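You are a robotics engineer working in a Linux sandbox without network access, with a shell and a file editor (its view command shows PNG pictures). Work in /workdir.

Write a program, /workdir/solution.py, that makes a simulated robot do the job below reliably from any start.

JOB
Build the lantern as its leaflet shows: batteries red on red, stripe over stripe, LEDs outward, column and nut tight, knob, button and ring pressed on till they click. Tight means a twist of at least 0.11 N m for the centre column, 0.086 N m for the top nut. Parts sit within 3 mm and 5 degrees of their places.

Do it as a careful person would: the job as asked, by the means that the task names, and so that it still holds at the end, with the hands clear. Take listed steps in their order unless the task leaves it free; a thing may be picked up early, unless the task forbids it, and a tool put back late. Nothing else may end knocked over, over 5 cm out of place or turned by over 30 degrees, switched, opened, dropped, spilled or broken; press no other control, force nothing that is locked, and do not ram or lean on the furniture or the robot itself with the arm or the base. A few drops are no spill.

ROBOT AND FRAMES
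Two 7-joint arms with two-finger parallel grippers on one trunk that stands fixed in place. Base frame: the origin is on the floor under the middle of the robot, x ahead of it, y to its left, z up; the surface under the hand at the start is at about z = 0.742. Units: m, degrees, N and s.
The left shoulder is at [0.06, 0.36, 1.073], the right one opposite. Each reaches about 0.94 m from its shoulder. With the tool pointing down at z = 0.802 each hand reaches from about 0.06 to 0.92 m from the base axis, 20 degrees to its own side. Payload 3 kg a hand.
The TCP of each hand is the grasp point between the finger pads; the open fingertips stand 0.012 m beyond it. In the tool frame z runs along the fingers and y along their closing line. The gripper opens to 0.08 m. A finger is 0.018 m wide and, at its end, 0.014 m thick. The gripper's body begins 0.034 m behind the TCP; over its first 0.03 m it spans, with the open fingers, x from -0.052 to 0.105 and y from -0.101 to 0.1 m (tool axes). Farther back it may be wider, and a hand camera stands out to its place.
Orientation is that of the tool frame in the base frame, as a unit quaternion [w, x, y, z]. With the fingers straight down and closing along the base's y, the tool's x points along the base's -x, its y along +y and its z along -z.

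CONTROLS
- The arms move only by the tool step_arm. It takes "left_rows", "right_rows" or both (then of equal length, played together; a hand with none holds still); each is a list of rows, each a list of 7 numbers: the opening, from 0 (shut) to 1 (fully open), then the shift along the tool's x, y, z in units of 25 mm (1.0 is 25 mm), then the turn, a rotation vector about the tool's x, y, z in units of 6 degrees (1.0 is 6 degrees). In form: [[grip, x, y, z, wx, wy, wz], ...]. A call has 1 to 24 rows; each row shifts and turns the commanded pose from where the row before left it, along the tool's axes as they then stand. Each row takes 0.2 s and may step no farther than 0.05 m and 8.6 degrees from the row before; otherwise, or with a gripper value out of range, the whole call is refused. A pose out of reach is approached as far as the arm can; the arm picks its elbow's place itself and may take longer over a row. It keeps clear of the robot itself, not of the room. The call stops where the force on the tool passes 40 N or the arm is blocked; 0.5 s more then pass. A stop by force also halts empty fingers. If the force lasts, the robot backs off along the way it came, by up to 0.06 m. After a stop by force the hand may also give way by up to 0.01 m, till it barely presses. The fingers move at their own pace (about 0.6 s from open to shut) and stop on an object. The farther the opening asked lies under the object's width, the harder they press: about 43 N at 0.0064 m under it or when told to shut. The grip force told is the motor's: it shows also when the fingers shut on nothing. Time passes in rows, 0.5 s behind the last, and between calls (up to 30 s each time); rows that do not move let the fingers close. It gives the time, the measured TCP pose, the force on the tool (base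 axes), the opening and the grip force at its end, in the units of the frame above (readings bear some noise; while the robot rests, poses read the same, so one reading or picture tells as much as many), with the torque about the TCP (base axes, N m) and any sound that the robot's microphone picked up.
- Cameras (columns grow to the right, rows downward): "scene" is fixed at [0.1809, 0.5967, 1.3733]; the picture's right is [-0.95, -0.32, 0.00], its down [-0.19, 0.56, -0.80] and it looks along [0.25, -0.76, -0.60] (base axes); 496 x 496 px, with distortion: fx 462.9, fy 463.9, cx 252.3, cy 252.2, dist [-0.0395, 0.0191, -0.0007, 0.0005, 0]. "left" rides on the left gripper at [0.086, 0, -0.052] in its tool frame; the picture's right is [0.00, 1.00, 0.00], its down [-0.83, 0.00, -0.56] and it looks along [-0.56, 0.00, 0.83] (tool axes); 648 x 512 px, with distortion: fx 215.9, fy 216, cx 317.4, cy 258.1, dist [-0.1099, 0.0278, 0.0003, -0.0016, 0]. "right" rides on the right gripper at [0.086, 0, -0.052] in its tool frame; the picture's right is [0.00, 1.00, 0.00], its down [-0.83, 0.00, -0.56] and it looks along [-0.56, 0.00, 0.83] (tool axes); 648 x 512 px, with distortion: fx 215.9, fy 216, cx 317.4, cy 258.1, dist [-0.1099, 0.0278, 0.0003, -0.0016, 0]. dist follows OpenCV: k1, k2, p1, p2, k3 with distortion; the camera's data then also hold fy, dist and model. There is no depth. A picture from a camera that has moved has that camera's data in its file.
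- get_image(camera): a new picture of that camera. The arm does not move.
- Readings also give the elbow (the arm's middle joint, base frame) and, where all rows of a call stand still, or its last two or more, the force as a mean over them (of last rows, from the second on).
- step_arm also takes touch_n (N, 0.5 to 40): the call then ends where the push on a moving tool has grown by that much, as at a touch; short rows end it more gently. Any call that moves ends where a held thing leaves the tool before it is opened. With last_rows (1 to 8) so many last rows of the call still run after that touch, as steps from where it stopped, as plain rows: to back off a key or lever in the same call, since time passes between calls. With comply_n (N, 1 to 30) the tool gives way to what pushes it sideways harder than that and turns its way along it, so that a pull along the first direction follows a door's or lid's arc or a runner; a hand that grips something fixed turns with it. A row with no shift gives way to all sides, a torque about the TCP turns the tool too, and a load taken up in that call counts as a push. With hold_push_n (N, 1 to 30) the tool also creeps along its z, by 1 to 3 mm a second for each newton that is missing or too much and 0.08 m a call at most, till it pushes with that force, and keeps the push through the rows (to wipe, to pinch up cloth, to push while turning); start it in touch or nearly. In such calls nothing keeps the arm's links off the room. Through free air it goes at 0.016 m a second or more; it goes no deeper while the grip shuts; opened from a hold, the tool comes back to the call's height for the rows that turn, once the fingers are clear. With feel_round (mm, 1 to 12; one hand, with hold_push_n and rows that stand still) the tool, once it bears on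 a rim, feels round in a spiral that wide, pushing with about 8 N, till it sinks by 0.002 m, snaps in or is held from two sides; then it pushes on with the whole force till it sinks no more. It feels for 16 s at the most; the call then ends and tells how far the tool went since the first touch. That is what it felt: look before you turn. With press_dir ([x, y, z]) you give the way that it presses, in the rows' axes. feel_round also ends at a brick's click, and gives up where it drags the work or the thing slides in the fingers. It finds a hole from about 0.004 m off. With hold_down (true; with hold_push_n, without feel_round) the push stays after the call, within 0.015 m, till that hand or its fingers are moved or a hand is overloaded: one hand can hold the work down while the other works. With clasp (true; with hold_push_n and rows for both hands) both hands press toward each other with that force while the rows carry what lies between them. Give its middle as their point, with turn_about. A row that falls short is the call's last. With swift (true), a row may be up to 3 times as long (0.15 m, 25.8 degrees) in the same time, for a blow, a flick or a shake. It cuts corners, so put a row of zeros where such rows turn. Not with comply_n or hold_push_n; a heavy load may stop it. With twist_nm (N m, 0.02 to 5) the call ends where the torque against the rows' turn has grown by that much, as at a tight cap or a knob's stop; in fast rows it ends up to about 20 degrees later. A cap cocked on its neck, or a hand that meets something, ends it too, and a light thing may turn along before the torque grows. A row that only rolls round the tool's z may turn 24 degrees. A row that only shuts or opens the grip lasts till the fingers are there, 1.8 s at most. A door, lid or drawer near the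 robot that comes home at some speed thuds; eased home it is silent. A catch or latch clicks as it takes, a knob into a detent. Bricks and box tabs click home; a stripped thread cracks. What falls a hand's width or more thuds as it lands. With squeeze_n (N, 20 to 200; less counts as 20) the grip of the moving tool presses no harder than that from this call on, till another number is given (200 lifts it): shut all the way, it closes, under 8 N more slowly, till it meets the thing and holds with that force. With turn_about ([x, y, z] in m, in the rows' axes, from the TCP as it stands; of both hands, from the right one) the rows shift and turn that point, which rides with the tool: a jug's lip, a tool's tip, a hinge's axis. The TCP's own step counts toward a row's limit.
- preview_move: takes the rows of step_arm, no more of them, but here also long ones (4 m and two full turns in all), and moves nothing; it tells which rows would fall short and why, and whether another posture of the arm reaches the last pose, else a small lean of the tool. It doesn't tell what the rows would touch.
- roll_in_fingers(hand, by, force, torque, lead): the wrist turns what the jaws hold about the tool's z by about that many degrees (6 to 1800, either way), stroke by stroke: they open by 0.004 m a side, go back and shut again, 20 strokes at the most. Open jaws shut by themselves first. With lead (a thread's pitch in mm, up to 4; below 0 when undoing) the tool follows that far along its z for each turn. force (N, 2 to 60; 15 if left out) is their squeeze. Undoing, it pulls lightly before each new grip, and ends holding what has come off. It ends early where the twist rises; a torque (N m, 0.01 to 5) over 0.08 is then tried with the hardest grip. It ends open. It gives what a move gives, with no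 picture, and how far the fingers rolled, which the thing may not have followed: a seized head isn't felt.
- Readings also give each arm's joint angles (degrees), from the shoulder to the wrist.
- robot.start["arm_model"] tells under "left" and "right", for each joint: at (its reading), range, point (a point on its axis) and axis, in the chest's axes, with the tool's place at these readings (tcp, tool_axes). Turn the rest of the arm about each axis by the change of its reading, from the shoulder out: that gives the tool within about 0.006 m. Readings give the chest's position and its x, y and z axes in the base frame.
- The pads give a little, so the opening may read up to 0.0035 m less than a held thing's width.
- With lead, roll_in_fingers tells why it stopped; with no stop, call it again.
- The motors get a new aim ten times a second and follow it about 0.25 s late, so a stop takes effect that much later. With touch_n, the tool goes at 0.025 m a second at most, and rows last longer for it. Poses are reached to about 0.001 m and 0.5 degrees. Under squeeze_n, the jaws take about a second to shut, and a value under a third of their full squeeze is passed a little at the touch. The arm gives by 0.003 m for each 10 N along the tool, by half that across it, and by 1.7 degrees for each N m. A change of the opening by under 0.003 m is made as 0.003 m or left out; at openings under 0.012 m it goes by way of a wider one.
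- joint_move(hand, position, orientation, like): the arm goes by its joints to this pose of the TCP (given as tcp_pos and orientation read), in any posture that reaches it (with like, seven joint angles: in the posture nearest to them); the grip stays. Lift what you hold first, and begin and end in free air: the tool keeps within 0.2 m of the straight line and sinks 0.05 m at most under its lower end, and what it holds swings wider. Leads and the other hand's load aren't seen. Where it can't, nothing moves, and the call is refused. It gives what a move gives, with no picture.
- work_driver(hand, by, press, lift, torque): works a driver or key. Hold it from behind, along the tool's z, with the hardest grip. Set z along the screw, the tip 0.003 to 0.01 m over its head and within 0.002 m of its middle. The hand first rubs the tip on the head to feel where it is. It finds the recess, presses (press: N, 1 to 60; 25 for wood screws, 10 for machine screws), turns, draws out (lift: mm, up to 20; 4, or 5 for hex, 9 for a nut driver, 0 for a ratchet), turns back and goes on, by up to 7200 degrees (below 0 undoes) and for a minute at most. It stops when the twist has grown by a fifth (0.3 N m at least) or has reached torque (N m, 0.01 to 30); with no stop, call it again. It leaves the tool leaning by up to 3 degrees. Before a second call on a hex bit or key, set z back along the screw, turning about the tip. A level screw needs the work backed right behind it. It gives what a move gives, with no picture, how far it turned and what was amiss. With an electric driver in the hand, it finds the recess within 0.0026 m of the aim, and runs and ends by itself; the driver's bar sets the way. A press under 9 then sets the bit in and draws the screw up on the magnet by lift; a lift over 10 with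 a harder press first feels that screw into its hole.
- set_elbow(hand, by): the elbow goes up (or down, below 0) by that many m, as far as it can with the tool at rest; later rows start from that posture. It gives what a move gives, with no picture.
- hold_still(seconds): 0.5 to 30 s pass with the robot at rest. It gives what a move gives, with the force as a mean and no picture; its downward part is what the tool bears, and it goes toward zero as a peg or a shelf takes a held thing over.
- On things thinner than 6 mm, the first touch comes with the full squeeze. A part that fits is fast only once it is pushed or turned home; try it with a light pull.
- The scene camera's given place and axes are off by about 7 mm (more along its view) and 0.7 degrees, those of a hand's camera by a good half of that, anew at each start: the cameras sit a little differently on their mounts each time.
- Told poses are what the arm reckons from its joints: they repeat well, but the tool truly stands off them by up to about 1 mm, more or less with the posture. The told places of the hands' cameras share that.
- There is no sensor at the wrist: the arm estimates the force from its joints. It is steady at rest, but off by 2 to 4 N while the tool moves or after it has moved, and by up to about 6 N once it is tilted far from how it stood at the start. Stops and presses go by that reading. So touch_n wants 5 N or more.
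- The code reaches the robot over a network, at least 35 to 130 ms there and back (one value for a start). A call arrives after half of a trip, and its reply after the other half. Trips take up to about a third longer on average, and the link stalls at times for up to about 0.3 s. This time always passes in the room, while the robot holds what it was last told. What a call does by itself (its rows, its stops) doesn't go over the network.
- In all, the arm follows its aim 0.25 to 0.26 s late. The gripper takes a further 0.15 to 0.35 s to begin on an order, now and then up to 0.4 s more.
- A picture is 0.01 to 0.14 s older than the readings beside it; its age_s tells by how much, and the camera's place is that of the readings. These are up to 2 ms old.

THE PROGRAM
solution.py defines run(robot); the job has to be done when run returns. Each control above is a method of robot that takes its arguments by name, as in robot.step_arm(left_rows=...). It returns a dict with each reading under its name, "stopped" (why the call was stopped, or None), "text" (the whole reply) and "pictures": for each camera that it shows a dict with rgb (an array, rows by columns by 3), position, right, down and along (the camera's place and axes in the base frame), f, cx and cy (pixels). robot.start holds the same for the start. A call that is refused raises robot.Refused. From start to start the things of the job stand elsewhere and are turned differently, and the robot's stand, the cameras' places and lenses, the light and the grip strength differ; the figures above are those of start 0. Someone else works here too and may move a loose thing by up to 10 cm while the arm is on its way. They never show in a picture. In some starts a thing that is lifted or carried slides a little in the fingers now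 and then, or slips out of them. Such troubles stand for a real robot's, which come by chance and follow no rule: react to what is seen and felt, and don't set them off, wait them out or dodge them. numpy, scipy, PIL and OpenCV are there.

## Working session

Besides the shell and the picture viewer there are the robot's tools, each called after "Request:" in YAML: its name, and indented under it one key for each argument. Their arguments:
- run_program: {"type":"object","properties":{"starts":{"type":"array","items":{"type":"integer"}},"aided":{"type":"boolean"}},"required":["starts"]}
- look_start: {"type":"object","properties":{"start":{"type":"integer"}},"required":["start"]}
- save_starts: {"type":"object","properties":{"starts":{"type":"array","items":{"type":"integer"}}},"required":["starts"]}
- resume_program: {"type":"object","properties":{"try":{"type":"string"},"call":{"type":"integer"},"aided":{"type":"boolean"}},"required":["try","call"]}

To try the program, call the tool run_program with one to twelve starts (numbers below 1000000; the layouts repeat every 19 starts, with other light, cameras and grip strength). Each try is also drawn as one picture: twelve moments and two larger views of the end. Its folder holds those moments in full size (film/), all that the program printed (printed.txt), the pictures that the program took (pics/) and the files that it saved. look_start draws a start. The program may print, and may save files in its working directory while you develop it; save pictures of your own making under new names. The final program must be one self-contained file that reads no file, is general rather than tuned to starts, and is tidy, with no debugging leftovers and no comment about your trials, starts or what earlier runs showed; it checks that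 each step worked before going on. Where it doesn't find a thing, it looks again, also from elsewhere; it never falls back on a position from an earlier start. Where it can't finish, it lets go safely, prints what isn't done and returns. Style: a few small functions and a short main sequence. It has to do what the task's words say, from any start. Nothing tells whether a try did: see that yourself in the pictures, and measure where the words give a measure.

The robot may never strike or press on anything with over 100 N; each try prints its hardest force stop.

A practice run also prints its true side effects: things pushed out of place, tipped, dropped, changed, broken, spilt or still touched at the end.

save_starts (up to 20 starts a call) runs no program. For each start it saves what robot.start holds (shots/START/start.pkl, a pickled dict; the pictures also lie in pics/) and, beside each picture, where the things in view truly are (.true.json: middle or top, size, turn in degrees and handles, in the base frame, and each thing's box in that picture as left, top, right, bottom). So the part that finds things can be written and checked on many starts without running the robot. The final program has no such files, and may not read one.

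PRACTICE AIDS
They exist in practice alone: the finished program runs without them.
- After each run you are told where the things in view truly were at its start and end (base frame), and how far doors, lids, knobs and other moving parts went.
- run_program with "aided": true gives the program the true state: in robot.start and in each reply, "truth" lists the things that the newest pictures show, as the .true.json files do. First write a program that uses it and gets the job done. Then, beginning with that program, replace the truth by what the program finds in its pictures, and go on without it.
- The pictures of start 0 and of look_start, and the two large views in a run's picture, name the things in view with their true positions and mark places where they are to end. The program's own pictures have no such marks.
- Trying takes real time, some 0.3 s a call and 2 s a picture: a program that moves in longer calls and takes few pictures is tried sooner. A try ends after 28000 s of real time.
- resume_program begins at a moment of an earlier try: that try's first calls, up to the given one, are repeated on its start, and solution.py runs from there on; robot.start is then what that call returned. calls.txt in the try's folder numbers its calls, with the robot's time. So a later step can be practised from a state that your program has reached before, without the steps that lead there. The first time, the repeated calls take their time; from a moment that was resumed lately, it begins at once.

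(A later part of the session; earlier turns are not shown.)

View /workdir/tmp/a.png

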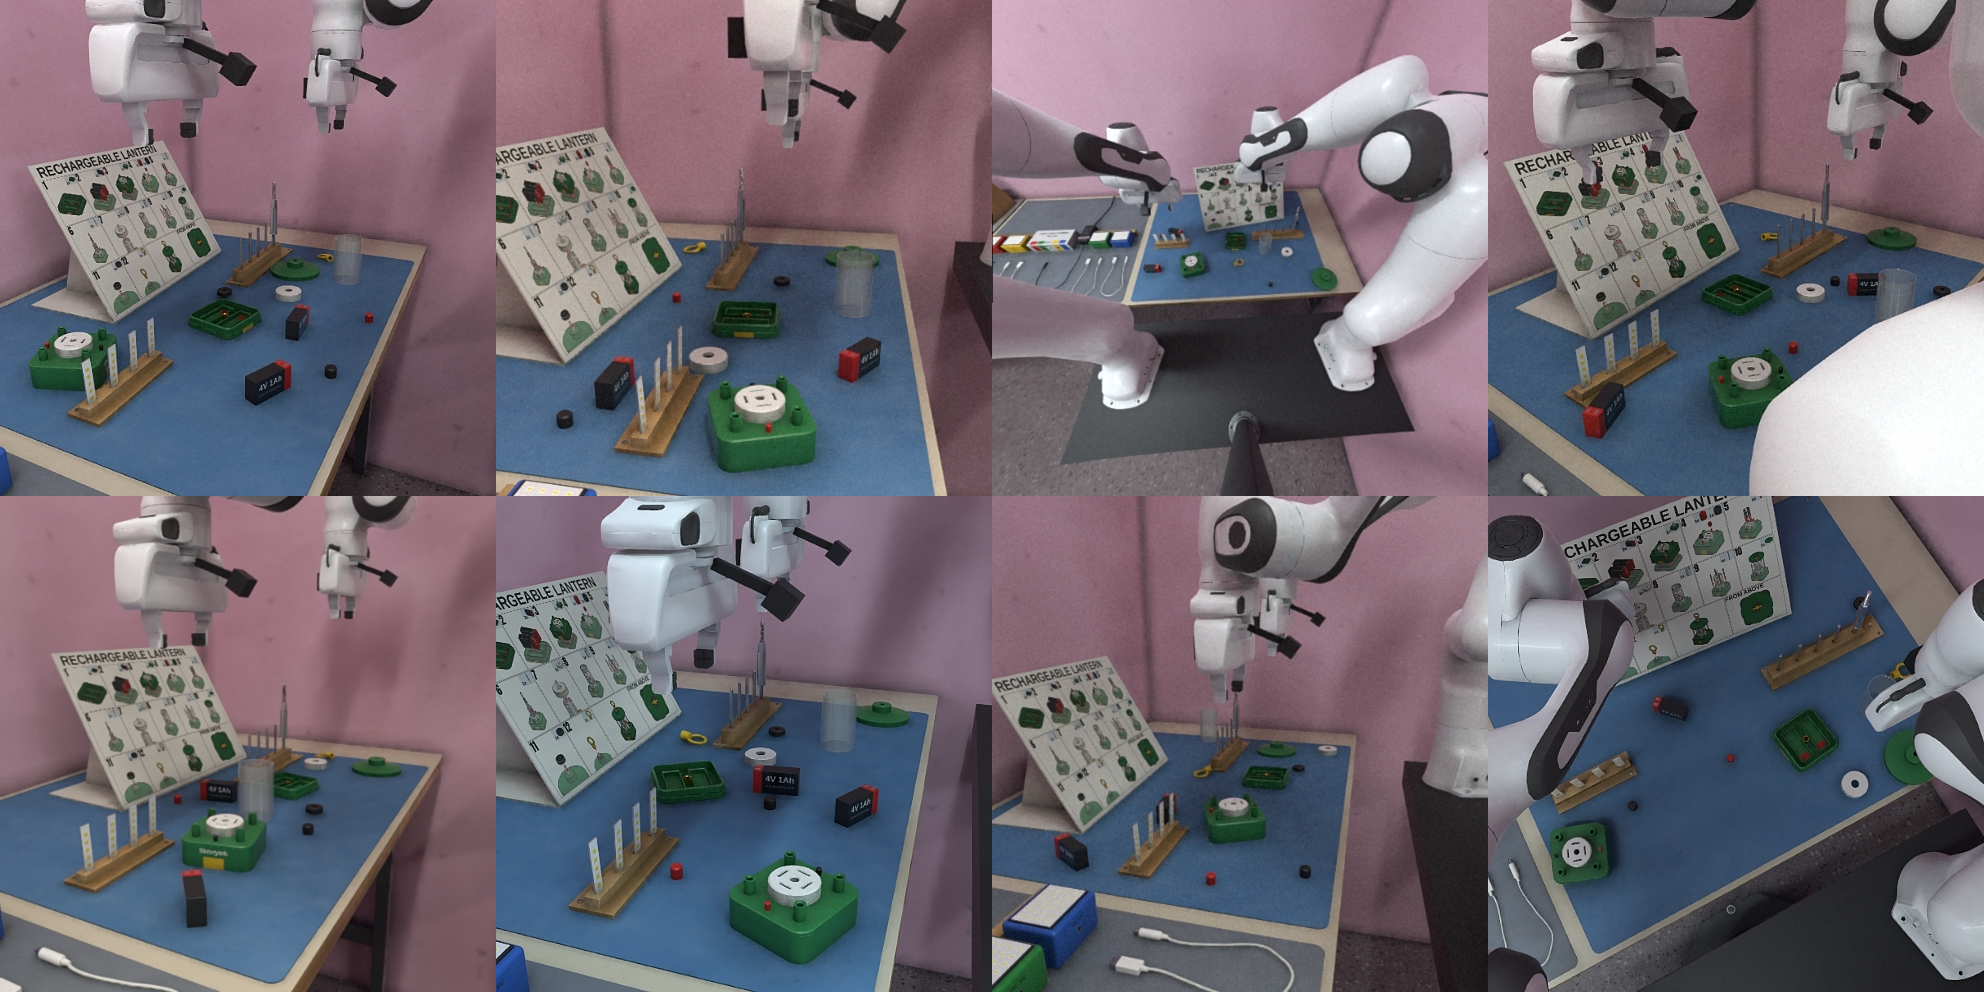

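```bash
cd /workdir; python3 -c "
from PIL import Image
W=Image.new('RGB',(496*4,496*3))
for i in range(10):
    W.paste(Image.open(f'shots/{i+9}/pics/000_scene.png'),((i%4)*496,(i//4)*496))
W.save('tmp/a.png')
"
python3 -c "
import json,glob,pickle
for s in range(19):
    d={}
    for c in ['scene','left','right']:
        for t in json.load(open(f'shots/{s}/pics/000_{c}.true.json'))['things']:
            d[(t['name'],tuple(t['centre']))]=t
    st=pickle.load(open(f'shots/{s}/start.pkl','rb'))
    print('--',s, st['left_tcp_pos'], st['right_tcp_pos'], st['chest position'], [ (c,p['f'],p['rgb'].shape) for c,p in st['pictures'].items()])
    out=[]
    seen=set()
    for k,t in sorted(d.items()):
        if t['name'] in ('guard rod','led board'):
            if t['name'] in seen: continue
            seen.add(t['name'])
        out.append('%s %s y%d z%s'%(t['name'].split()[-1],t['centre'][:2],t['yaw'],t['foot_top_z'][0]))
    print('   '+'; '.join(out))
"
```

```text
-- 0 [0.4803, 0.064, 1.027] [0.523, -0.3773, 1.0554] [0.0, 0.0001, 1.073] [('scene', 462.9, (496, 496, 3)), ('right', 215.9, (512, 648, 3)), ('left', 215.9, (512, 648, 3))]
   battery [0.348, -0.056] y-165 z0.742; battery [0.427, -0.167] y-133 z0.742; retainer [0.349, -0.345] y29 z0.742; globe [0.532, -0.536] y29 z0.742; knob [0.49, 0.056] y-153 z0.742; rod [0.615, -0.436] y-90 z0.748; base [0.55, -0.152] y22 z0.742; deck [0.337, 0.119] y37 z0.742; hood [0.501, -0.361] y-159 z0.742; board [0.589, 0.042] y-90 z0.748
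-- 1 [0.623, 0.2166, 1.0847] [0.5459, -0.1959, 1.0654] [-0.0001, -0.0, 1.073] [('scene', 501.1, (496, 496, 3)), ('right', 215.9, (512, 648, 3)), ('left', 215.9, (512, 648, 3))]
   battery [0.507, 0.183] y-114 z0.742; battery [0.533, 0.0] y-86 z0.742; retainer [0.598, -0.129] y92 z0.742; globe [0.518, -0.262] y2 z0.742; knob [0.443, 0.107] y150 z0.742; rod [0.715, -0.286] y-90 z0.748; base [0.658, 0.023] y-101 z0.742; deck [0.782, 0.249] y-69 z0.742; hood [0.633, -0.259] y89 z0.742; board [0.689, 0.192] y-90 z0.748
-- 2 [0.4626, 0.2855, 1.0791] [0.506, -0.1825, 0.9985] [0.0001, -0.0002, 1.073] [('scene', 601.9, (496, 496, 3)), ('right', 215.9, (512, 648, 3)), ('left', 215.9, (512, 648, 3))]
   battery [0.373, 0.167] y58 z0.742; battery [0.657, 0.281] y-91 z0.742; retainer [0.568, 0.185] y-175 z0.742; globe [0.385, -0.036] y-101 z0.742; knob [0.688, 0.35] y12 z0.742; rod [0.615, -0.236] y-90 z0.748; base [0.542, 0.048] y-174 z0.742; deck [0.475, 0.336] y22 z0.742; hood [0.391, -0.298] y105 z0.742; board [0.589, 0.242] y-90 z0.748
-- 3 [0.5071, 0.2816, 1.0004] [0.6132, -0.1132, 0.9957] [0.0002, -0.0001, 1.0729] [('scene', 199.9, (496, 496, 3)), ('right', 215.9, (512, 648, 3)), ('left', 215.9, (512, 648, 3))]
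   battery [0.394, 0.366] y-92 z0.742; battery [0.6, 0.294] y-109 z0.742; retainer [0.455, -0.24] y-167 z0.742; globe [0.478, -0.136] y70 z0.742; rod [0.565, -0.236] y-90 z0.748; base [0.537, -0.002] y-94 z0.742; deck [0.403, 0.192] y103 z0.742; hood [0.306, -0.376] y146 z0.742; board [0.539, 0.242] y-90 z0.748; button [0.594, 0.37] y-94 z0.742
-- 4 [0.5579, 0.1452, 1.0493] [0.4749, -0.3044, 1.0002] [0.0002, -0.0002, 1.0731] [('scene', 564.0, (496, 496, 3)), ('right', 215.9, (512, 648, 3)), ('left', 215.9, (512, 648, 3))]
   battery [0.437, -0.282] y40 z0.742; battery [0.533, 0.234] y112 z0.742; retainer [0.509, -0.21] y6 z0.742; globe [0.347, -0.197] y22 z0.742; knob [0.498, -0.278] y103 z0.742; rod [0.615, -0.386] y-90 z0.748; base [0.608, -0.124] y-2 z0.742; deck [0.415, 0.088] y-37 z0.742; hood [0.507, -0.543] y102 z0.742; board [0.589, 0.092] y-90 z0.748
-- 5 [0.5944, 0.1719, 1.0377] [0.5341, -0.331, 1.0786] [-0.0, 0.0, 1.073] [('scene', 521.3, (496, 496, 3)), ('right', 215.9, (512, 648, 3)), ('left', 215.9, (512, 648, 3))]
   battery [0.487, 0.315] y-52 z0.742; battery [0.66, -0.028] y9 z0.742; retainer [0.583, -0.326] y-125 z0.742; globe [0.56, 0.017] y-141 z0.742; knob [0.456, 0.046] y-85 z0.742; rod [0.665, -0.286] y-90 z0.748; base [0.572, -0.14] y79 z0.742; deck [0.533, 0.166] y-168 z0.742; hood [0.452, -0.355] y115 z0.742; board [0.639, 0.192] y-90 z0.748
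-- 6 [0.4593, 0.312, 0.9893] [0.4817, -0.0592, 1.0] [0.0, 0.0001, 1.0729] [('scene', 635.6, (496, 496, 3)), ('right', 215.9, (512, 648, 3)), ('left', 215.9, (512, 648, 3))]
   battery [0.319, 0.088] y-118 z0.742; battery [0.442, 0.045] y8 z0.742; retainer [0.496, -0.054] y85 z0.742; globe [0.392, -0.16] y-157 z0.742; knob [0.436, 0.097] y47 z0.742; rod [0.565, -0.236] y-90 z0.748; base [0.568, 0.074] y123 z0.742; deck [0.343, 0.33] y-24 z0.742; hood [0.339, -0.334] y37 z0.742; board [0.539, 0.242] y-90 z0.748
-- 7 [0.4837, 0.0357, 1.0012] [0.4814, -0.3425, 1.0331] [0.0, 0.0, 1.0731] [('scene', 468.6, (496, 496, 3)), ('right', 215.9, (512, 648, 3)), ('left', 215.9, (512, 648, 3))]
   battery [0.624, -0.018] y-82 z0.742; battery [0.703, 0.173] y-28 z0.742; retainer [0.364, -0.51] y-101 z0.742; globe [0.717, -0.551] y79 z0.742; knob [0.345, 0.119] y142 z0.742; rod [0.615, -0.436] y-90 z0.748; base [0.482, -0.254] y3 z0.742; deck [0.489, -0.002] y-63 z0.742; hood [0.5, -0.482] y111 z0.742; board [0.589, 0.042] y-90 z0.748
-- 8 [0.6619, 0.0039, 1.0119] [0.3325, -0.398, 1.0491] [-0.0, -0.0, 1.0729] [('scene', 591.0, (496, 496, 3)), ('right', 215.9, (512, 648, 3)), ('left', 215.9, (512, 648, 3))]
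   battery [0.581, 0.196] y-86 z0.742; battery [0.597, -0.089] y43 z0.742; retainer [0.301, -0.329] y-176 z0.742; globe [0.419, -0.443] y-66 z0.742; knob [0.463, 0.058] y-23 z0.742; rod [0.565, -0.436] y-90 z0.748; base [0.421, -0.291] y-173 z0.742; deck [0.425, 0.178] y161 z0.742; hood [0.294, -0.455] y104 z0.742; board [0.539, 0.042] y-90 z0.748
-- 9 [0.5231, 0.1972, 0.9856] [0.5101, -0.2648, 1.08] [-0.0, 0.0001, 1.0731] [('scene', 494.8, (496, 496, 3)), ('right', 215.9, (512, 648, 3)), ('left', 215.9, (512, 648, 3))]
   battery [0.427, 0.146] y112 z0.742; battery [0.692, 0.321] y127 z0.742; retainer [0.405, -0.38] y-22 z0.742; globe [0.758, -0.375] y-141 z0.742; knob [0.701, -0.214] y-146 z0.742; rod [0.665, -0.286] y-90 z0.748; base [0.608, -0.043] y-124 z0.742; deck [0.542, 0.314] y-85 z0.742; hood [0.53, -0.299] y-60 z0.742; board [0.639, 0.192] y-90 z0.748
-- 10 [0.5976, 0.241, 1.0337] [0.6365, -0.2827, 1.0384] [-0.0001, 0.0, 1.0731] [('scene', 532.2, (496, 496, 3)), ('right', 215.9, (512, 648, 3)), ('left', 215.9, (512, 648, 3))]
   battery [0.438, 0.315] y100 z0.742; battery [0.691, 0.023] y-109 z0.742; retainer [0.521, -0.347] y38 z0.742; globe [0.755, -0.392] y-173 z0.742; knob [0.726, 0.206] y174 z0.742; rod [0.665, -0.336] y-90 z0.748; base [0.592, -0.05] y108 z0.742; deck [0.471, 0.199] y-23 z0.742; hood [0.412, -0.481] y-98 z0.742; board [0.639, 0.142] y-90 z0.748
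-- 11 [0.6075, 0.274, 0.982] [0.6087, -0.2795, 1.0141] [0.0001, -0.0001, 1.0728] [('scene', 427.8, (496, 496, 3)), ('right', 215.9, (512, 648, 3)), ('left', 215.9, (512, 648, 3))]
   battery [0.595, 0.114] y111 z0.742; battery [0.65, 0.341] y1 z0.742; retainer [0.339, -0.23] y-111 z0.742; globe [0.438, -0.187] y94 z0.742; knob [0.374, -0.148] y-176 z0.742; rod [0.615, -0.236] y-90 z0.748; base [0.496, -0.038] y-136 z0.742; deck [0.415, 0.344] y-157 z0.742; hood [0.433, -0.356] y87 z0.742; board [0.589, 0.242] y-90 z0.748
-- 12 [0.48, 0.0717, 1.0052] [0.5096, -0.4065, 1.0169] [-0.0001, -0.0, 1.073] [('scene', 519.6, (496, 496, 3)), ('right', 215.9, (512, 648, 3)), ('left', 215.9, (512, 648, 3))]
   battery [0.513, -0.011] y-4 z0.742; battery [0.59, 0.079] y51 z0.742; retainer [0.358, -0.335] y-8 z0.742; globe [0.707, -0.425] y-82 z0.742; knob [0.52, -0.285] y-135 z0.742; rod [0.565, -0.386] y-90 z0.748; base [0.383, -0.009] y-70 z0.742; deck [0.357, 0.164] y-92 z0.742; hood [0.499, -0.155] y166 z0.742; board [0.539, 0.092] y-90 z0.748
-- 13 [0.5715, 0.1757, 1.0424] [0.5916, -0.1929, 1.0023] [-0.0, -0.0001, 1.0733] [('scene', 639.2, (496, 496, 3)), ('right', 215.9, (512, 648, 3)), ('left', 215.9, (512, 648, 3))]
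   battery [0.552, 0.065] y151 z0.742; battery [0.565, 0.155] y63 z0.742; retainer [0.708, -0.115] y86 z0.742; globe [0.419, -0.155] y-64 z0.742; knob [0.617, 0.024] y102 z0.742; rod [0.665, -0.336] y-90 z0.748; base [0.58, -0.054] y89 z0.742; deck [0.436, 0.031] y163 z0.742; hood [0.575, -0.303] y-97 z0.742; board [0.639, 0.142] y-90 z0.748
-- 14 [0.6093, 0.1667, 1.0083] [0.4783, -0.2341, 0.9879] [0.0, 0.0001, 1.0732] [('scene', 528.7, (496, 496, 3)), ('right', 215.9, (512, 648, 3)), ('left', 215.9, (512, 648, 3))]
   battery [0.389, -0.152] y-160 z0.742; battery [0.668, -0.054] y-106 z0.742; retainer [0.617, -0.182] y-35 z0.742; globe [0.784, -0.437] y129 z0.742; knob [0.723, 0.155] y-163 z0.742; rod [0.615, -0.386] y-90 z0.748; base [0.505, -0.177] y4 z0.742; deck [0.358, 0.157] y120 z0.742; hood [0.409, -0.467] y-10 z0.742; board [0.589, 0.092] y-90 z0.748
-- 15 [0.5446, 0.2455, 1.0685] [0.6355, -0.2784, 0.9949] [-0.0001, 0.0, 1.0731] [('scene', 639.2, (496, 496, 3)), ('right', 215.9, (512, 648, 3)), ('left', 215.9, (512, 648, 3))]
   battery [0.479, 0.035] y98 z0.742; battery [0.627, 0.15] y-165 z0.742; retainer [0.445, -0.105] y-6 z0.742; globe [0.648, -0.213] y172 z0.742; knob [0.612, 0.233] y-130 z0.742; rod [0.715, -0.336] y-90 z0.748; base [0.579, -0.057] y-14 z0.742; deck [0.49, 0.154] y27 z0.742; hood [0.529, -0.263] y8 z0.742; board [0.689, 0.142] y-90 z0.748
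-- 16 [0.5679, 0.1478, 0.9883] [0.4422, -0.2904, 0.9988] [-0.0, -0.0001, 1.0729] [('scene', 463.6, (496, 496, 3)), ('right', 215.9, (512, 648, 3)), ('left', 215.9, (512, 648, 3))]
   battery [0.469, 0.087] y-90 z0.742; battery [0.831, 0.127] y-142 z0.742; retainer [0.569, -0.149] y-55 z0.742; globe [0.782, -0.516] y71 z0.742; knob [0.767, -0.252] y-130 z0.742; rod [0.715, -0.386] y-90 z0.748; base [0.713, -0.131] y-12 z0.742; deck [0.565, 0.047] y-11 z0.742; hood [0.553, -0.516] y-174 z0.742; board [0.689, 0.092] y-90 z0.748
-- 17 [0.5055, 0.1033, 0.9908] [0.4696, -0.254, 0.9791] [0.0001, -0.0, 1.0731] [('scene', 450.9, (496, 496, 3)), ('right', 215.9, (512, 648, 3)), ('left', 215.9, (512, 648, 3))]
   battery [0.492, -0.22] y138 z0.742; battery [0.698, 0.176] y-100 z0.742; retainer [0.367, -0.21] y106 z0.742; globe [0.607, -0.413] y100 z0.742; knob [0.693, 0.03] y35 z0.742; rod [0.665, -0.336] y-90 z0.748; base [0.517, -0.094] y40 z0.742; deck [0.481, 0.153] y136 z0.742; hood [0.403, -0.413] y104 z0.742; board [0.639, 0.142] y-90 z0.748
-- 18 [0.6264, 0.3014, 1.0338] [0.5481, -0.2273, 1.0384] [-0.0003, 0.0002, 1.0732] [('scene', 418.8, (496, 496, 3)), ('right', 215.9, (512, 648, 3)), ('left', 215.9, (512, 648, 3))]
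   battery [0.388, 0.333] y-16 z0.742; battery [0.78, 0.283] y15 z0.742; retainer [0.559, -0.164] y-61 z0.742; globe [0.426, -0.353] y166 z0.742; knob [0.344, 0.019] y-143 z0.742; rod [0.615, -0.236] y-90 z0.748; base [0.563, 0.032] y-77 z0.742; deck [0.513, 0.384] y86 z0.742; hood [0.349, -0.198] y14 z0.742; board [0.589, 0.242] y-90 z0.748
```

View /workdir/tmp/a.png

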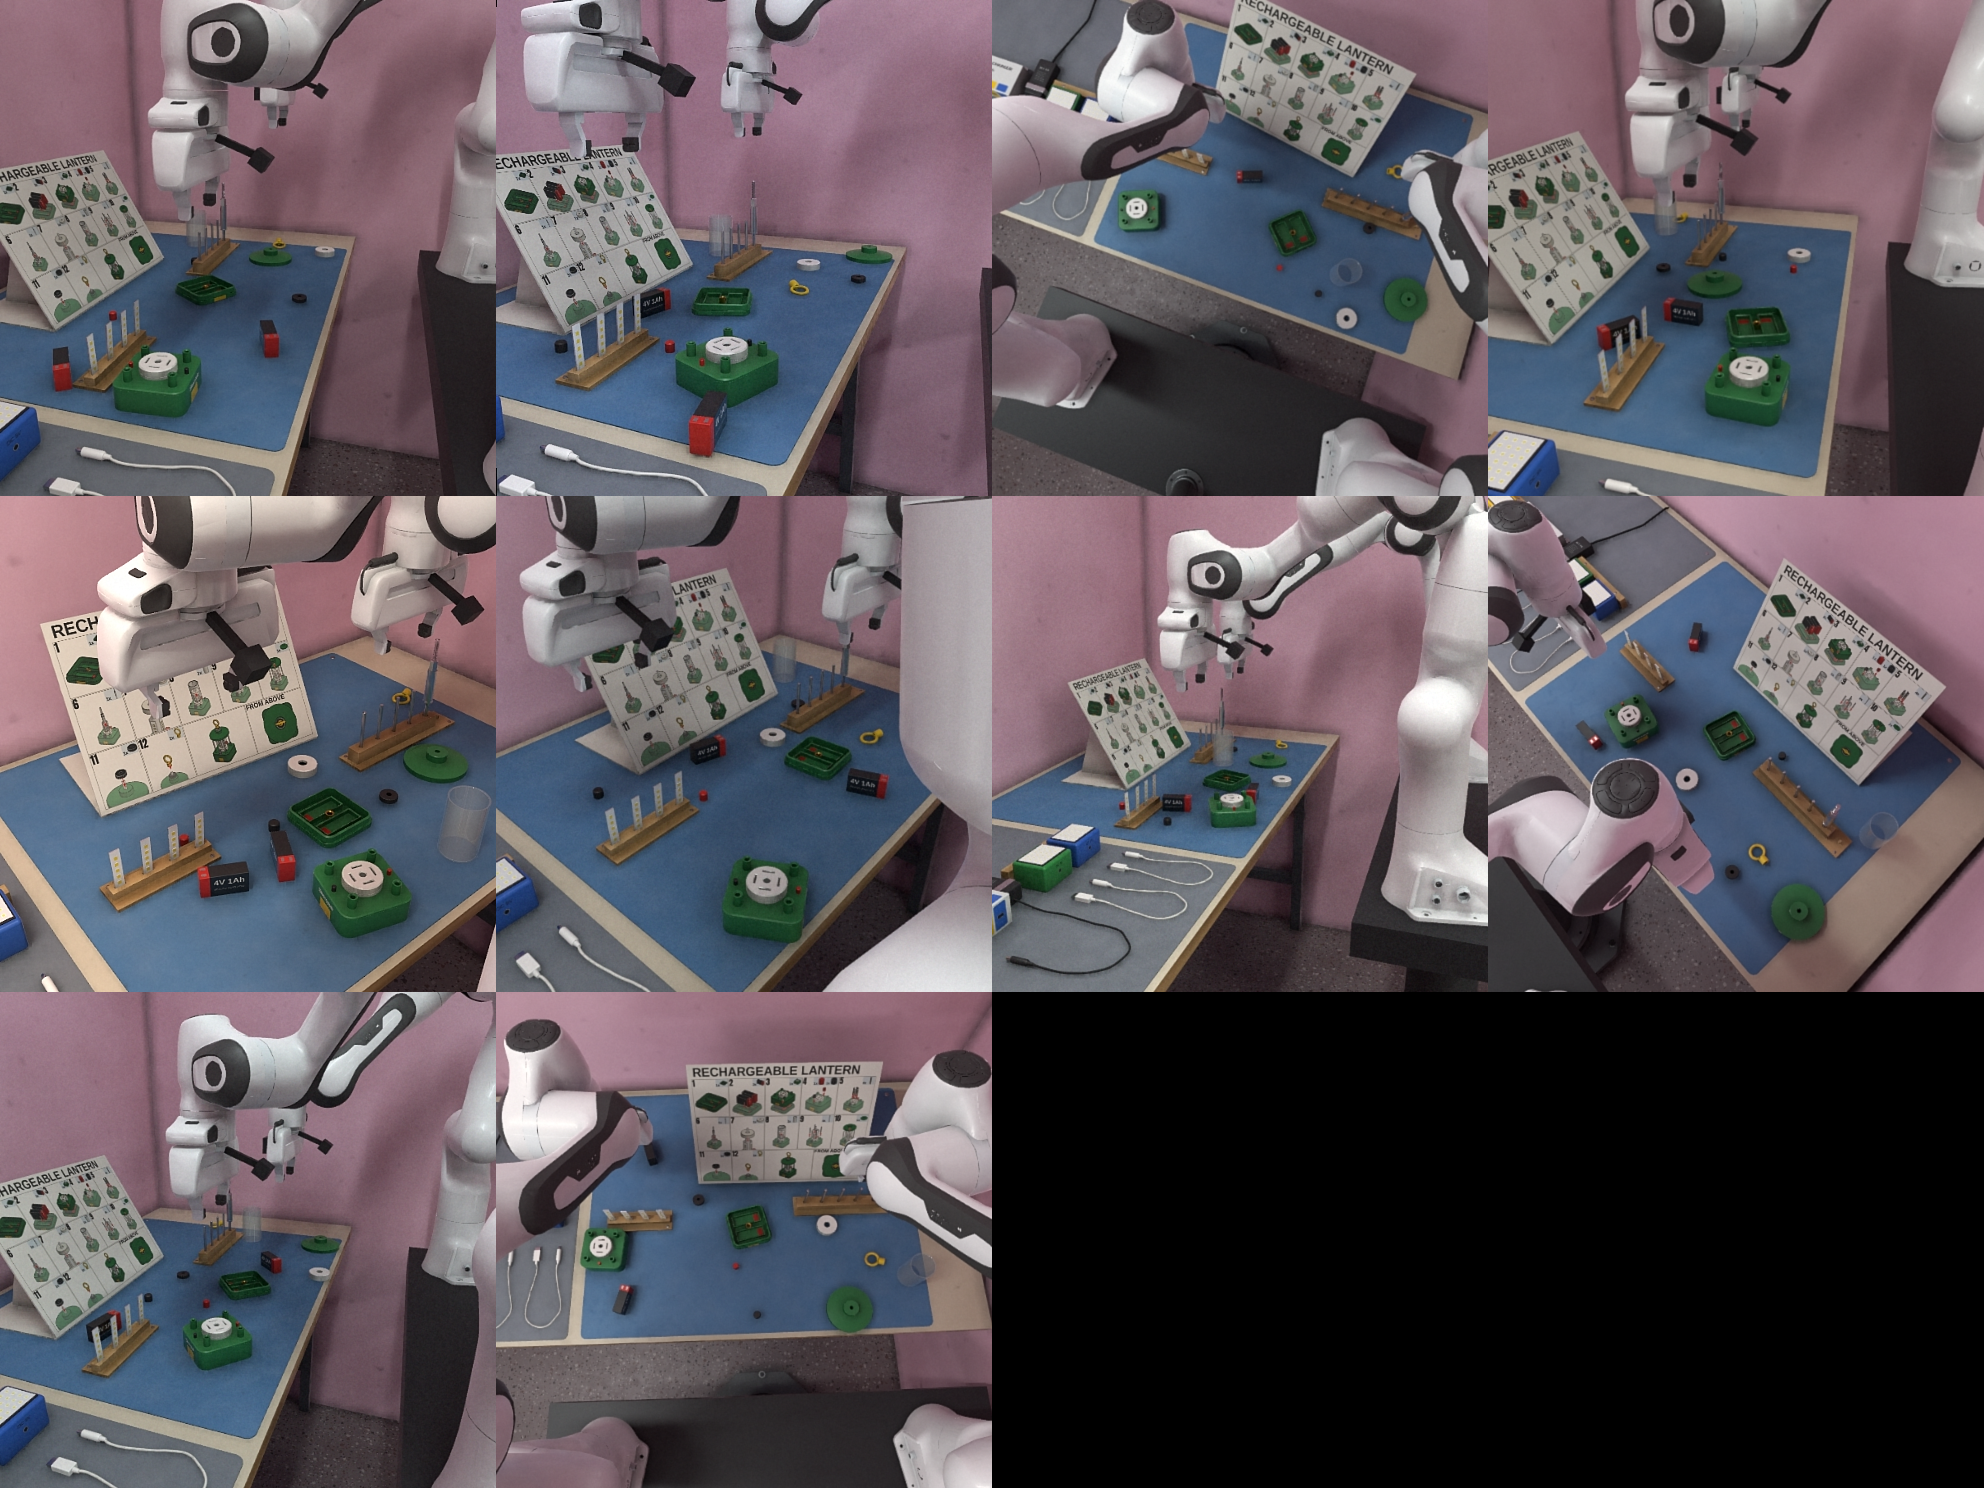

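```bash
cd /workdir; cat > cam.py <<'EOF'
import numpy as np, json, cv2, pickle
from PIL import Image
def load(path):
    p=json.load(open(path[:-4]+'.json'))
    p={k:(np.array(v) if isinstance(v,list) else v) for k,v in p.items()}
    p['rgb']=np.array(Image.open(path).convert('RGB'))
    return p
def K(p): return np.array([[p['f'],0,p['cx']],[0,p['fy'],p['cy']],[0,0,1.]])
def Rm(p): return np.array([p['right'],p['down'],p['along']],float)
def ray(p,uv):
    n=cv2.undistortPointsIter(np.array(uv,float).reshape(-1,1,2),K(p),np.array(p['dist'],float),None,None,(3,50,1e-9)).reshape(-1,2)
    d=np.c_[n,np.ones(len(n))]@Rm(p)
    return d
def onz(p,uv,z):
    d=ray(p,uv); t=(z-p['position'][2])/d[:,2]
    return p['position']+d*t[:,None]
def proj(p,X):
    X=np.array(X,float).reshape(-1,3)
    c=(X-p['position'])@Rm(p).T
    x=c[:,0]/c[:,2]; y=c[:,1]/c[:,2]
    k1,k2,p1,p2,k3=p['dist']; r2=x*x+y*y
    s=1+k1*r2+k2*r2*r2+k3*r2**3
    xd=x*s+2*p1*x*y+p2*(r2+2*x*x); yd=y*s+p1*(r2+2*y*y)+2*p2*x*y
    return np.c_[xd*p['f']+p['cx'],yd*p['fy']+p['cy']]
def tri(ps,uvs):
    A=np.zeros((3,3));b=np.zeros(3)
    for p,uv in zip(ps,uvs):
        d=ray(p,[uv])[0]; d/=np.linalg.norm(d)
        M=np.eye(3)-np.outer(d,d); A+=M; b+=M@p['position']
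    return np.linalg.solve(A,b)
EOF
python3 -c "
from cam import *
r=load('shots/0/pics/000_right.png'); l=load('shots/0/pics/000_left.png'); s=load('shots/0/pics/000_scene.png')
print(onz(r,[(370,250),(555,252)],0.745))
print(onz(l,[(355,279)],0.745))
print(tri([r,s],[(384,432),(109,110)]))
"
```

```text
[[ 0.6616767  -0.27235854  0.745     ]
 [ 0.66503257  0.15107711  0.745     ]]
[[0.67162069 0.13951371 0.745     ]]
[ 0.81689225 -0.27809882  1.00762047]
```

```bash
cd /workdir; cat > lib0.py <<'EOF'
import numpy as np, cv2, time, pickle, os
from scipy.spatial.transform import Rotation as Rot

def down(yaw=0.0, pitch=0.0):
    """Tool pointing down, turned by yaw about the vertical, leaning by pitch (fingers forward)."""
    return Rot.from_euler('z', yaw, degrees=True) * Rot.from_euler('y', 180 - pitch, degrees=True)

class Arm:
    def __init__(s, robot, side):
        s.r, s.side = robot, side
        s.grip = 1.0
        s.read(robot.start)
    def read(s, rep):
        s.rep = rep
        s.p = np.array(rep[s.side + '_tcp_pos'], float)
        w, x, y, z = rep[s.side + '_orientation']
        s.R = Rot.from_quat([x, y, z, w])
        s.f = np.array(rep[s.side + '_force'], float)
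        s.tq = np.array(rep[s.side + '_torque'], float)
        s.w = rep[s.side + '_gripper_width']
        s.q = rep[s.side + '_joint angles']
        return rep
    def rows(s, way, step=0.04, turn=8.0):
        out = []
        p, R = s.p, s.R
        for p1, R1 in way:
            p1 = np.array(p1, float)
            rv = (R.inv() * R1).as_rotvec()
            n = max(1, int(np.ceil(max(np.linalg.norm(p1 - p) / step, np.degrees(np.linalg.norm(rv)) / turn))))
            d = (p1 - p) / n
            for i in range(n):
                out.append([s.grip, *(R.inv().apply(d) / 0.025), *(np.degrees(rv / n) / 6)])
                R = R * Rot.from_rotvec(rv / n)
            p = p1
        return [[float(v) for v in r] for r in out]
    def play(s, rows, **kw):
        for i in range(0, len(rows), 24):
            rep = s.read(s.r.step_arm(**{s.side + '_rows': rows[i:i + 24]}, **kw))
            if rep['stopped']:
                print('STOP', s.side, rep['stopped'])
                break
        return rep
    def go(s, p, R=None, step=0.04, turn=8.0, **kw):
        return s.play(s.rows([(p, s.R if R is None else R)], step, turn), **kw)
    def set_grip(s, w, **kw):
        s.grip = w / 0.08
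        return s.play([[s.grip, 0, 0, 0, 0, 0, 0]], **kw)
    def cam_to(s, c, R):
        return s.go(np.array(c) - R.apply([0.086, 0, -0.052]), R)
    def shot(s):
        rep = s.r.get_image(camera=s.side)
        return rep['pictures'][s.side]
EOF
cat > exp1.py <<'EOF'
def run(robot):
    L, R = Arm(robot, 'left'), Arm(robot, 'right')
    print(os.getcwd(), os.listdir('.'))
    rep = L.go([0.4, 0.4, 1.05], down())
    print(rep['text'], list(rep['pictures']), L.p)
    n = np.array([-0.866, 0, 0.5]); up = np.array([0.5, 0, 0.866])
    R.go([0.5, -0.3, 1.05], down(0, 26))
    for k, v in enumerate([0.235, 0.15, 0.075]):
        ys = [-0.23, -0.15, -0.065, 0.02, 0.1]
        for y in (ys if k % 2 == 0 else ys[::-1]):
            c = np.array([0.665, y, 0.745]) + up * (v + 0.0) + n * 0.135
            t=time.time()
            rep = R.cam_to(c, down(0, 26))
            print(k, y, R.p, R.f, rep['t'], time.time()-t)
            R.shot()
    print(rep['text'])
    R.go([0.5, -0.3, 1.05], down())
EOF
cat lib0.py exp1.py > solution.py
```

```text
(no output)
```

Request:
run_program:
  starts: [0]
  aided: true

```text
start 0: the program ran to its end; ended at 28 s after 33 calls; force stops 0; side effects: none; picture: runs/003_start0/film.png
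truly, at the start (base frame, m): lantern base middle [0.55, -0.152, 0.752], turned 22.0 degrees; battery middle [0.348, -0.056, 0.759], turned -165.0 degrees; battery middle [0.427, -0.167, 0.759], turned -133.0 degrees; lantern deck middle [0.337, 0.119, 0.768], turned 37.0 degrees; led board middle [0.591, 0.168, 0.783], turned -90.0 degrees; led board middle [0.589, 0.126, 0.783], turned -90.0 degrees; led board middle [0.589, 0.084, 0.783], turned -90.0 degrees; led board middle [0.589, 0.042, 0.783], turned -90.0 degrees; guard rod middle [0.615, -0.31, 0.794], turned -90.0 degrees; guard rod middle [0.615, -0.352, 0.794], turned -90.0 degrees; guard rod middle [0.615, -0.394, 0.794], turned -90.0 degrees; guard rod middle [0.615, -0.436, 0.794], turned -90.0 degrees; board retainer middle [0.349, -0.345, 0.749], turned 29.0 degrees; clear globe middle [0.532, -0.536, 0.788], turned 29.0 degrees; lantern hood middle [0.501, -0.361, 0.756], turned -159.0 degrees; dimmer knob middle [0.49, 0.056, 0.749], turned -153.0 degrees
truly, at the end (base frame, m): lantern base middle [0.55, -0.152, 0.752], turned 22.0 degrees; battery middle [0.348, -0.056, 0.759], turned -165.0 degrees; battery middle [0.427, -0.167, 0.759], turned -133.0 degrees; lantern deck middle [0.337, 0.119, 0.768], turned 37.0 degrees; led board middle [0.591, 0.168, 0.783], turned -90.0 degrees; led board middle [0.589, 0.126, 0.783], turned -90.0 degrees; led board middle [0.589, 0.084, 0.783], turned -90.0 degrees; led board middle [0.589, 0.042, 0.783], turned -90.0 degrees; guard rod middle [0.615, -0.31, 0.794], turned -90.0 degrees; guard rod middle [0.615, -0.352, 0.794], turned -90.0 degrees; guard rod middle [0.615, -0.394, 0.794], turned -90.0 degrees; guard rod middle [0.615, -0.436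, 0.794], turned -90.0 degrees; board retainer middle [0.349, -0.345, 0.749], turned 29.0 degrees; clear globe middle [0.532, -0.536, 0.788], turned 29.0 degrees; lantern hood middle [0.501, -0.361, 0.756], turned -159.0 degrees; dimmer knob middle [0.49, 0.056, 0.749], turned -153.0 degrees
h: 0.0799
left_grasp_force: 0.1
left_joint angles: [10.7, -37.8, -16.8, 155.8, -11.4, 61.3, 2.7]
left_elbow: [-0.0651, 0.4081, 1.3711]
right_tcp_pos: [0.523, -0.3775, 1.0553]
right_orientation: [-0.001, 0.001, 1.0, 0.0]
right_force: [-0.5, 0.5, -0.1]
right_torque: [0.04, -0.05, 0.07]
right_gripper_width: 0.0799
right_grasp_force: 0.1
right_joint angles: [-2.1, -13.3, 0.0, 135.8, 0.0, 57.6, -2.1]
right_elbow: [0.067, -0.36, 1.4]
left joints allow a turn about the tool's z of: [260.0, -180.0]
chest position: [0.0, -0.0, 1.073]
chest axes: [[1.0, 0.0, 0.0], [0.0, 1.0, 0.0001], [0.0, -0.0001, 1.0]] [] [0.3997 0.3997 1.0508]
0 -0.23 [ 0.7654 -0.2299  1.0079] [-0.5  0.1  0.4] 5.7 1.1138920783996582
0 -0.15 [ 0.7661 -0.1502  1.007 ] [-1.1 -0.9 -0.4] 6.8 0.578899621963501
0 -0.065 [ 0.7651 -0.0654  1.0073] [1.4 0.1 0.3] 8.1 0.6454827785491943
0 0.02 [0.7652 0.0201 1.0064] [ 1.4 -1.4 -1.5] 9.4 0.7009603977203369
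0 0.1 [0.7654 0.101  1.0082] [0.3 0.6 1.3] 10.4 0.6185486316680908
1 0.1 [0.7231 0.0999 0.9332] [ 0.1 -0.1  0.6] 11.8 0.7655136585235596
1 0.02 [0.7232 0.0206 0.9336] [1.1 1.  0.2] 13.6 1.3557102680206299
1 -0.065 [ 0.7232 -0.0651  0.9334] [0.1 1.6 0.2] 15.1 0.7591784000396729
1 -0.15 [ 0.7233 -0.1505  0.9328] [0.1 0.9 0.3] 16.5 0.8049221038818359
1 -0.23 [ 0.7233 -0.2299  0.9334] [0.9 0.3 0.7] 17.7 0.6397483348846436
2 -0.23 [ 0.6855 -0.2299  0.868 ] [ 0.1 -0.1  0. ] 19.0 0.6967868804931641
2 -0.15 [ 0.686  -0.1505  0.8685] [ 0.7 -1.1  0. ] 20.1 0.5734689235687256
2 -0.065 [ 0.6854 -0.0658  0.8688] [-0.6  0.9 -1.5] 22.1 1.060288667678833
2 0.02 [0.6855 0.0199 0.8673] [-0.2  0.1  0. ] 23.4 0.7007107734680176
2 0.1 [0.6866 0.1004 0.8699] [0.2 1.3 0.2] 24.8 0.7795596122741699
t: 24.8
left_tcp_pos: [0.3997, 0.4002, 1.0506]
left_orientation: [0.0, 0.001, 1.0, 0.0]
left_force: [-1.7, -0.5, 0.5]
left_torque: [0.09, 0.03, 0.18]
left_gripper_width: 0.0799
left_grasp_force: 0.0
left_joint angles: [10.6, -37.6, -16.6, 155.7, -11.5, 61.3, 2.8]
left_elbow: [-0.0639, 0.4068, 1.3709]
right_tcp_pos: [0.6866, 0.1004, 0.8699]
right_orientation: [0.225, 0.004, 0.974, 0.002]
right_force: [0.2, 1.3, 0.2]
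right_torque: [-0.16, -0.05, -0.06]
right_gripper_width: 0.0799
right_grasp_force: 0.1
right_joint angles: [37.2, 46.6, 0.3, 84.9, -31.4, 31.2, 62.5]
right_elbow: [0.2882, -0.186, 1.2299]
right joints allow a turn about the tool's z of: [100.0, -280.0]
chest position: [-0.0001, 0.0002, 1.073]
chest axes: [[1.0, 0.0001, 0.0001], [-0.0001, 1.0, -0.0001], [-0.0001, 0.0001, 1.0]]
```

```bash
cd /workdir; ls runs/003_start0 runs/003_start0/*/ | head -80; head -5 runs/003_start0/printed.txt; cat runs/003_start0/calls.txt | head
```

```text
runs/003_start0:
calls.txt
film
film.png
pics
printed.txt
solution.py

runs/003_start0/film/:
00_0s.png
01_0s.png
02_6s.png
03_6s.png
04_12s.png
05_12s.png
06_18s.png
07_18s.png
08_23s.png
09_23s.png
10_28s.png
11_28s.png

runs/003_start0/pics/:
000_left.json
000_left.png
000_right.json
000_right.png
000_scene.json
000_scene.png
005_right.json
005_right.png
007_right.json
007_right.png
009_right.json
009_right.png
011_right.json
011_right.png
013_right.json
013_right.png
016_right.json
016_right.png
018_right.json
018_right.png
020_right.json
020_right.png
022_right.json
022_right.png
025_right.json
025_right.png
027_right.json
027_right.png
029_right.json
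029_right.png
031_right.json
031_right.png
034_right.json
034_right.png
036_right.json
036_right.png
/workdir/runs/003_start0 ['.link', 'solution.py', 'printed.txt', 'pics']
t: 2.4
left_tcp_pos: [0.3997, 0.3997, 1.0508]
left_orientation: [0.0, 0.001, 1.0, -0.002]
left_force: [-2.2, -0.7, 0.5]
1 2.4 s step_arm
2 3.8 s step_arm
3 5.7 s step_arm
4 5.8 s get_image
5 6.8 s step_arm
6 6.9 s get_image
7 8.1 s step_arm
8 8.2 s get_image
9 9.4 s step_arm
10 9.4 s get_image
```

View /workdir/runs/003_start0/film.png

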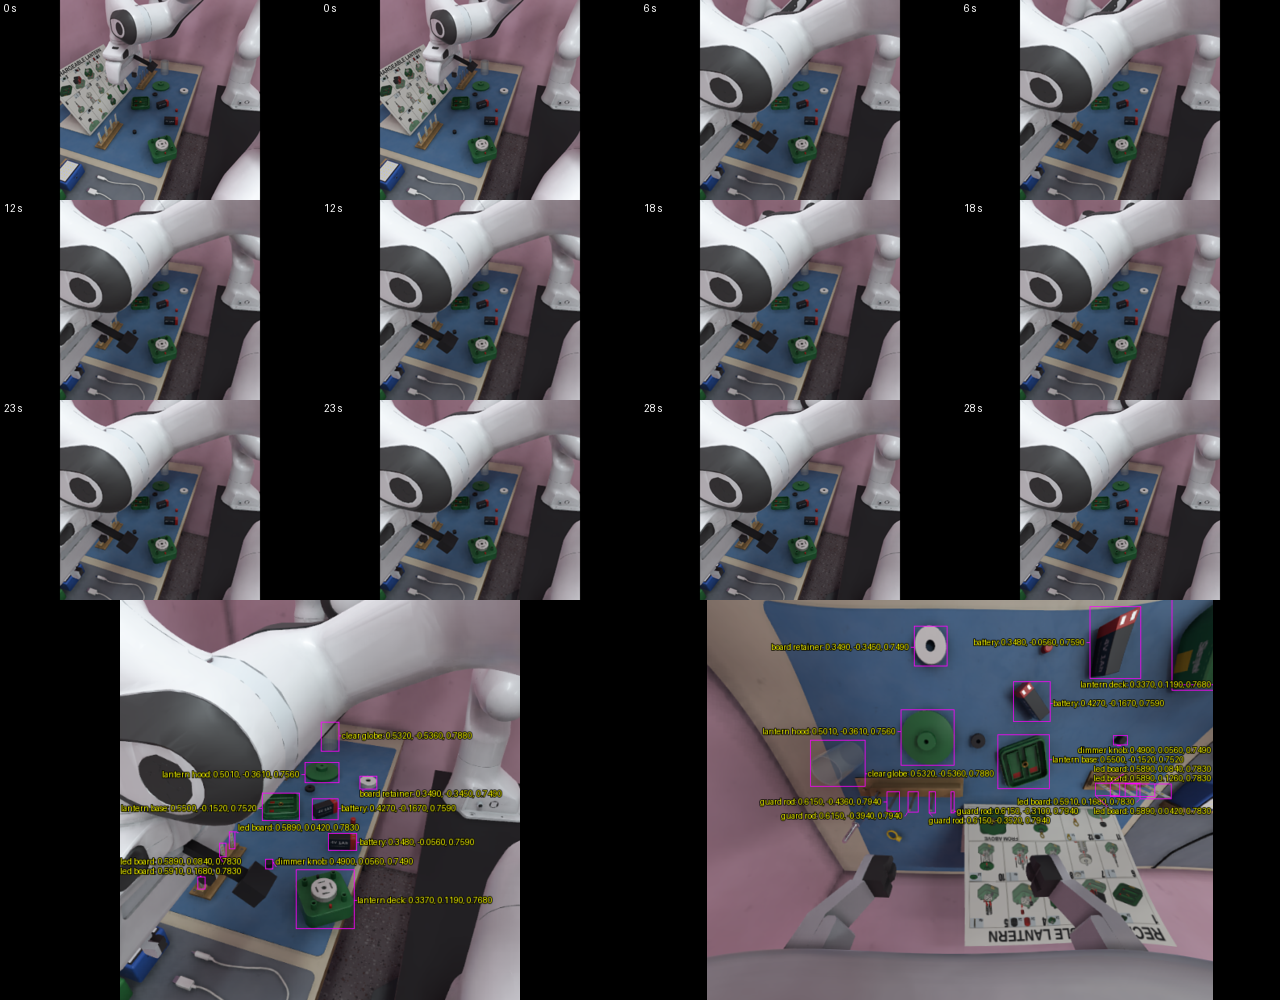

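```bash
cd /workdir; python3 -c "
from cam import *
import glob
fs=sorted(glob.glob('runs/003_start0/pics/0*_right.png'))[1:]
ims=[np.array(Image.open(f))[::-1,::-1] for f in fs]
Image.fromarray(np.vstack([np.hstack(ims[i:i+3]) for i in (0,3,6)])).save('tmp/a.png')
"
```

```text
(no output)
```

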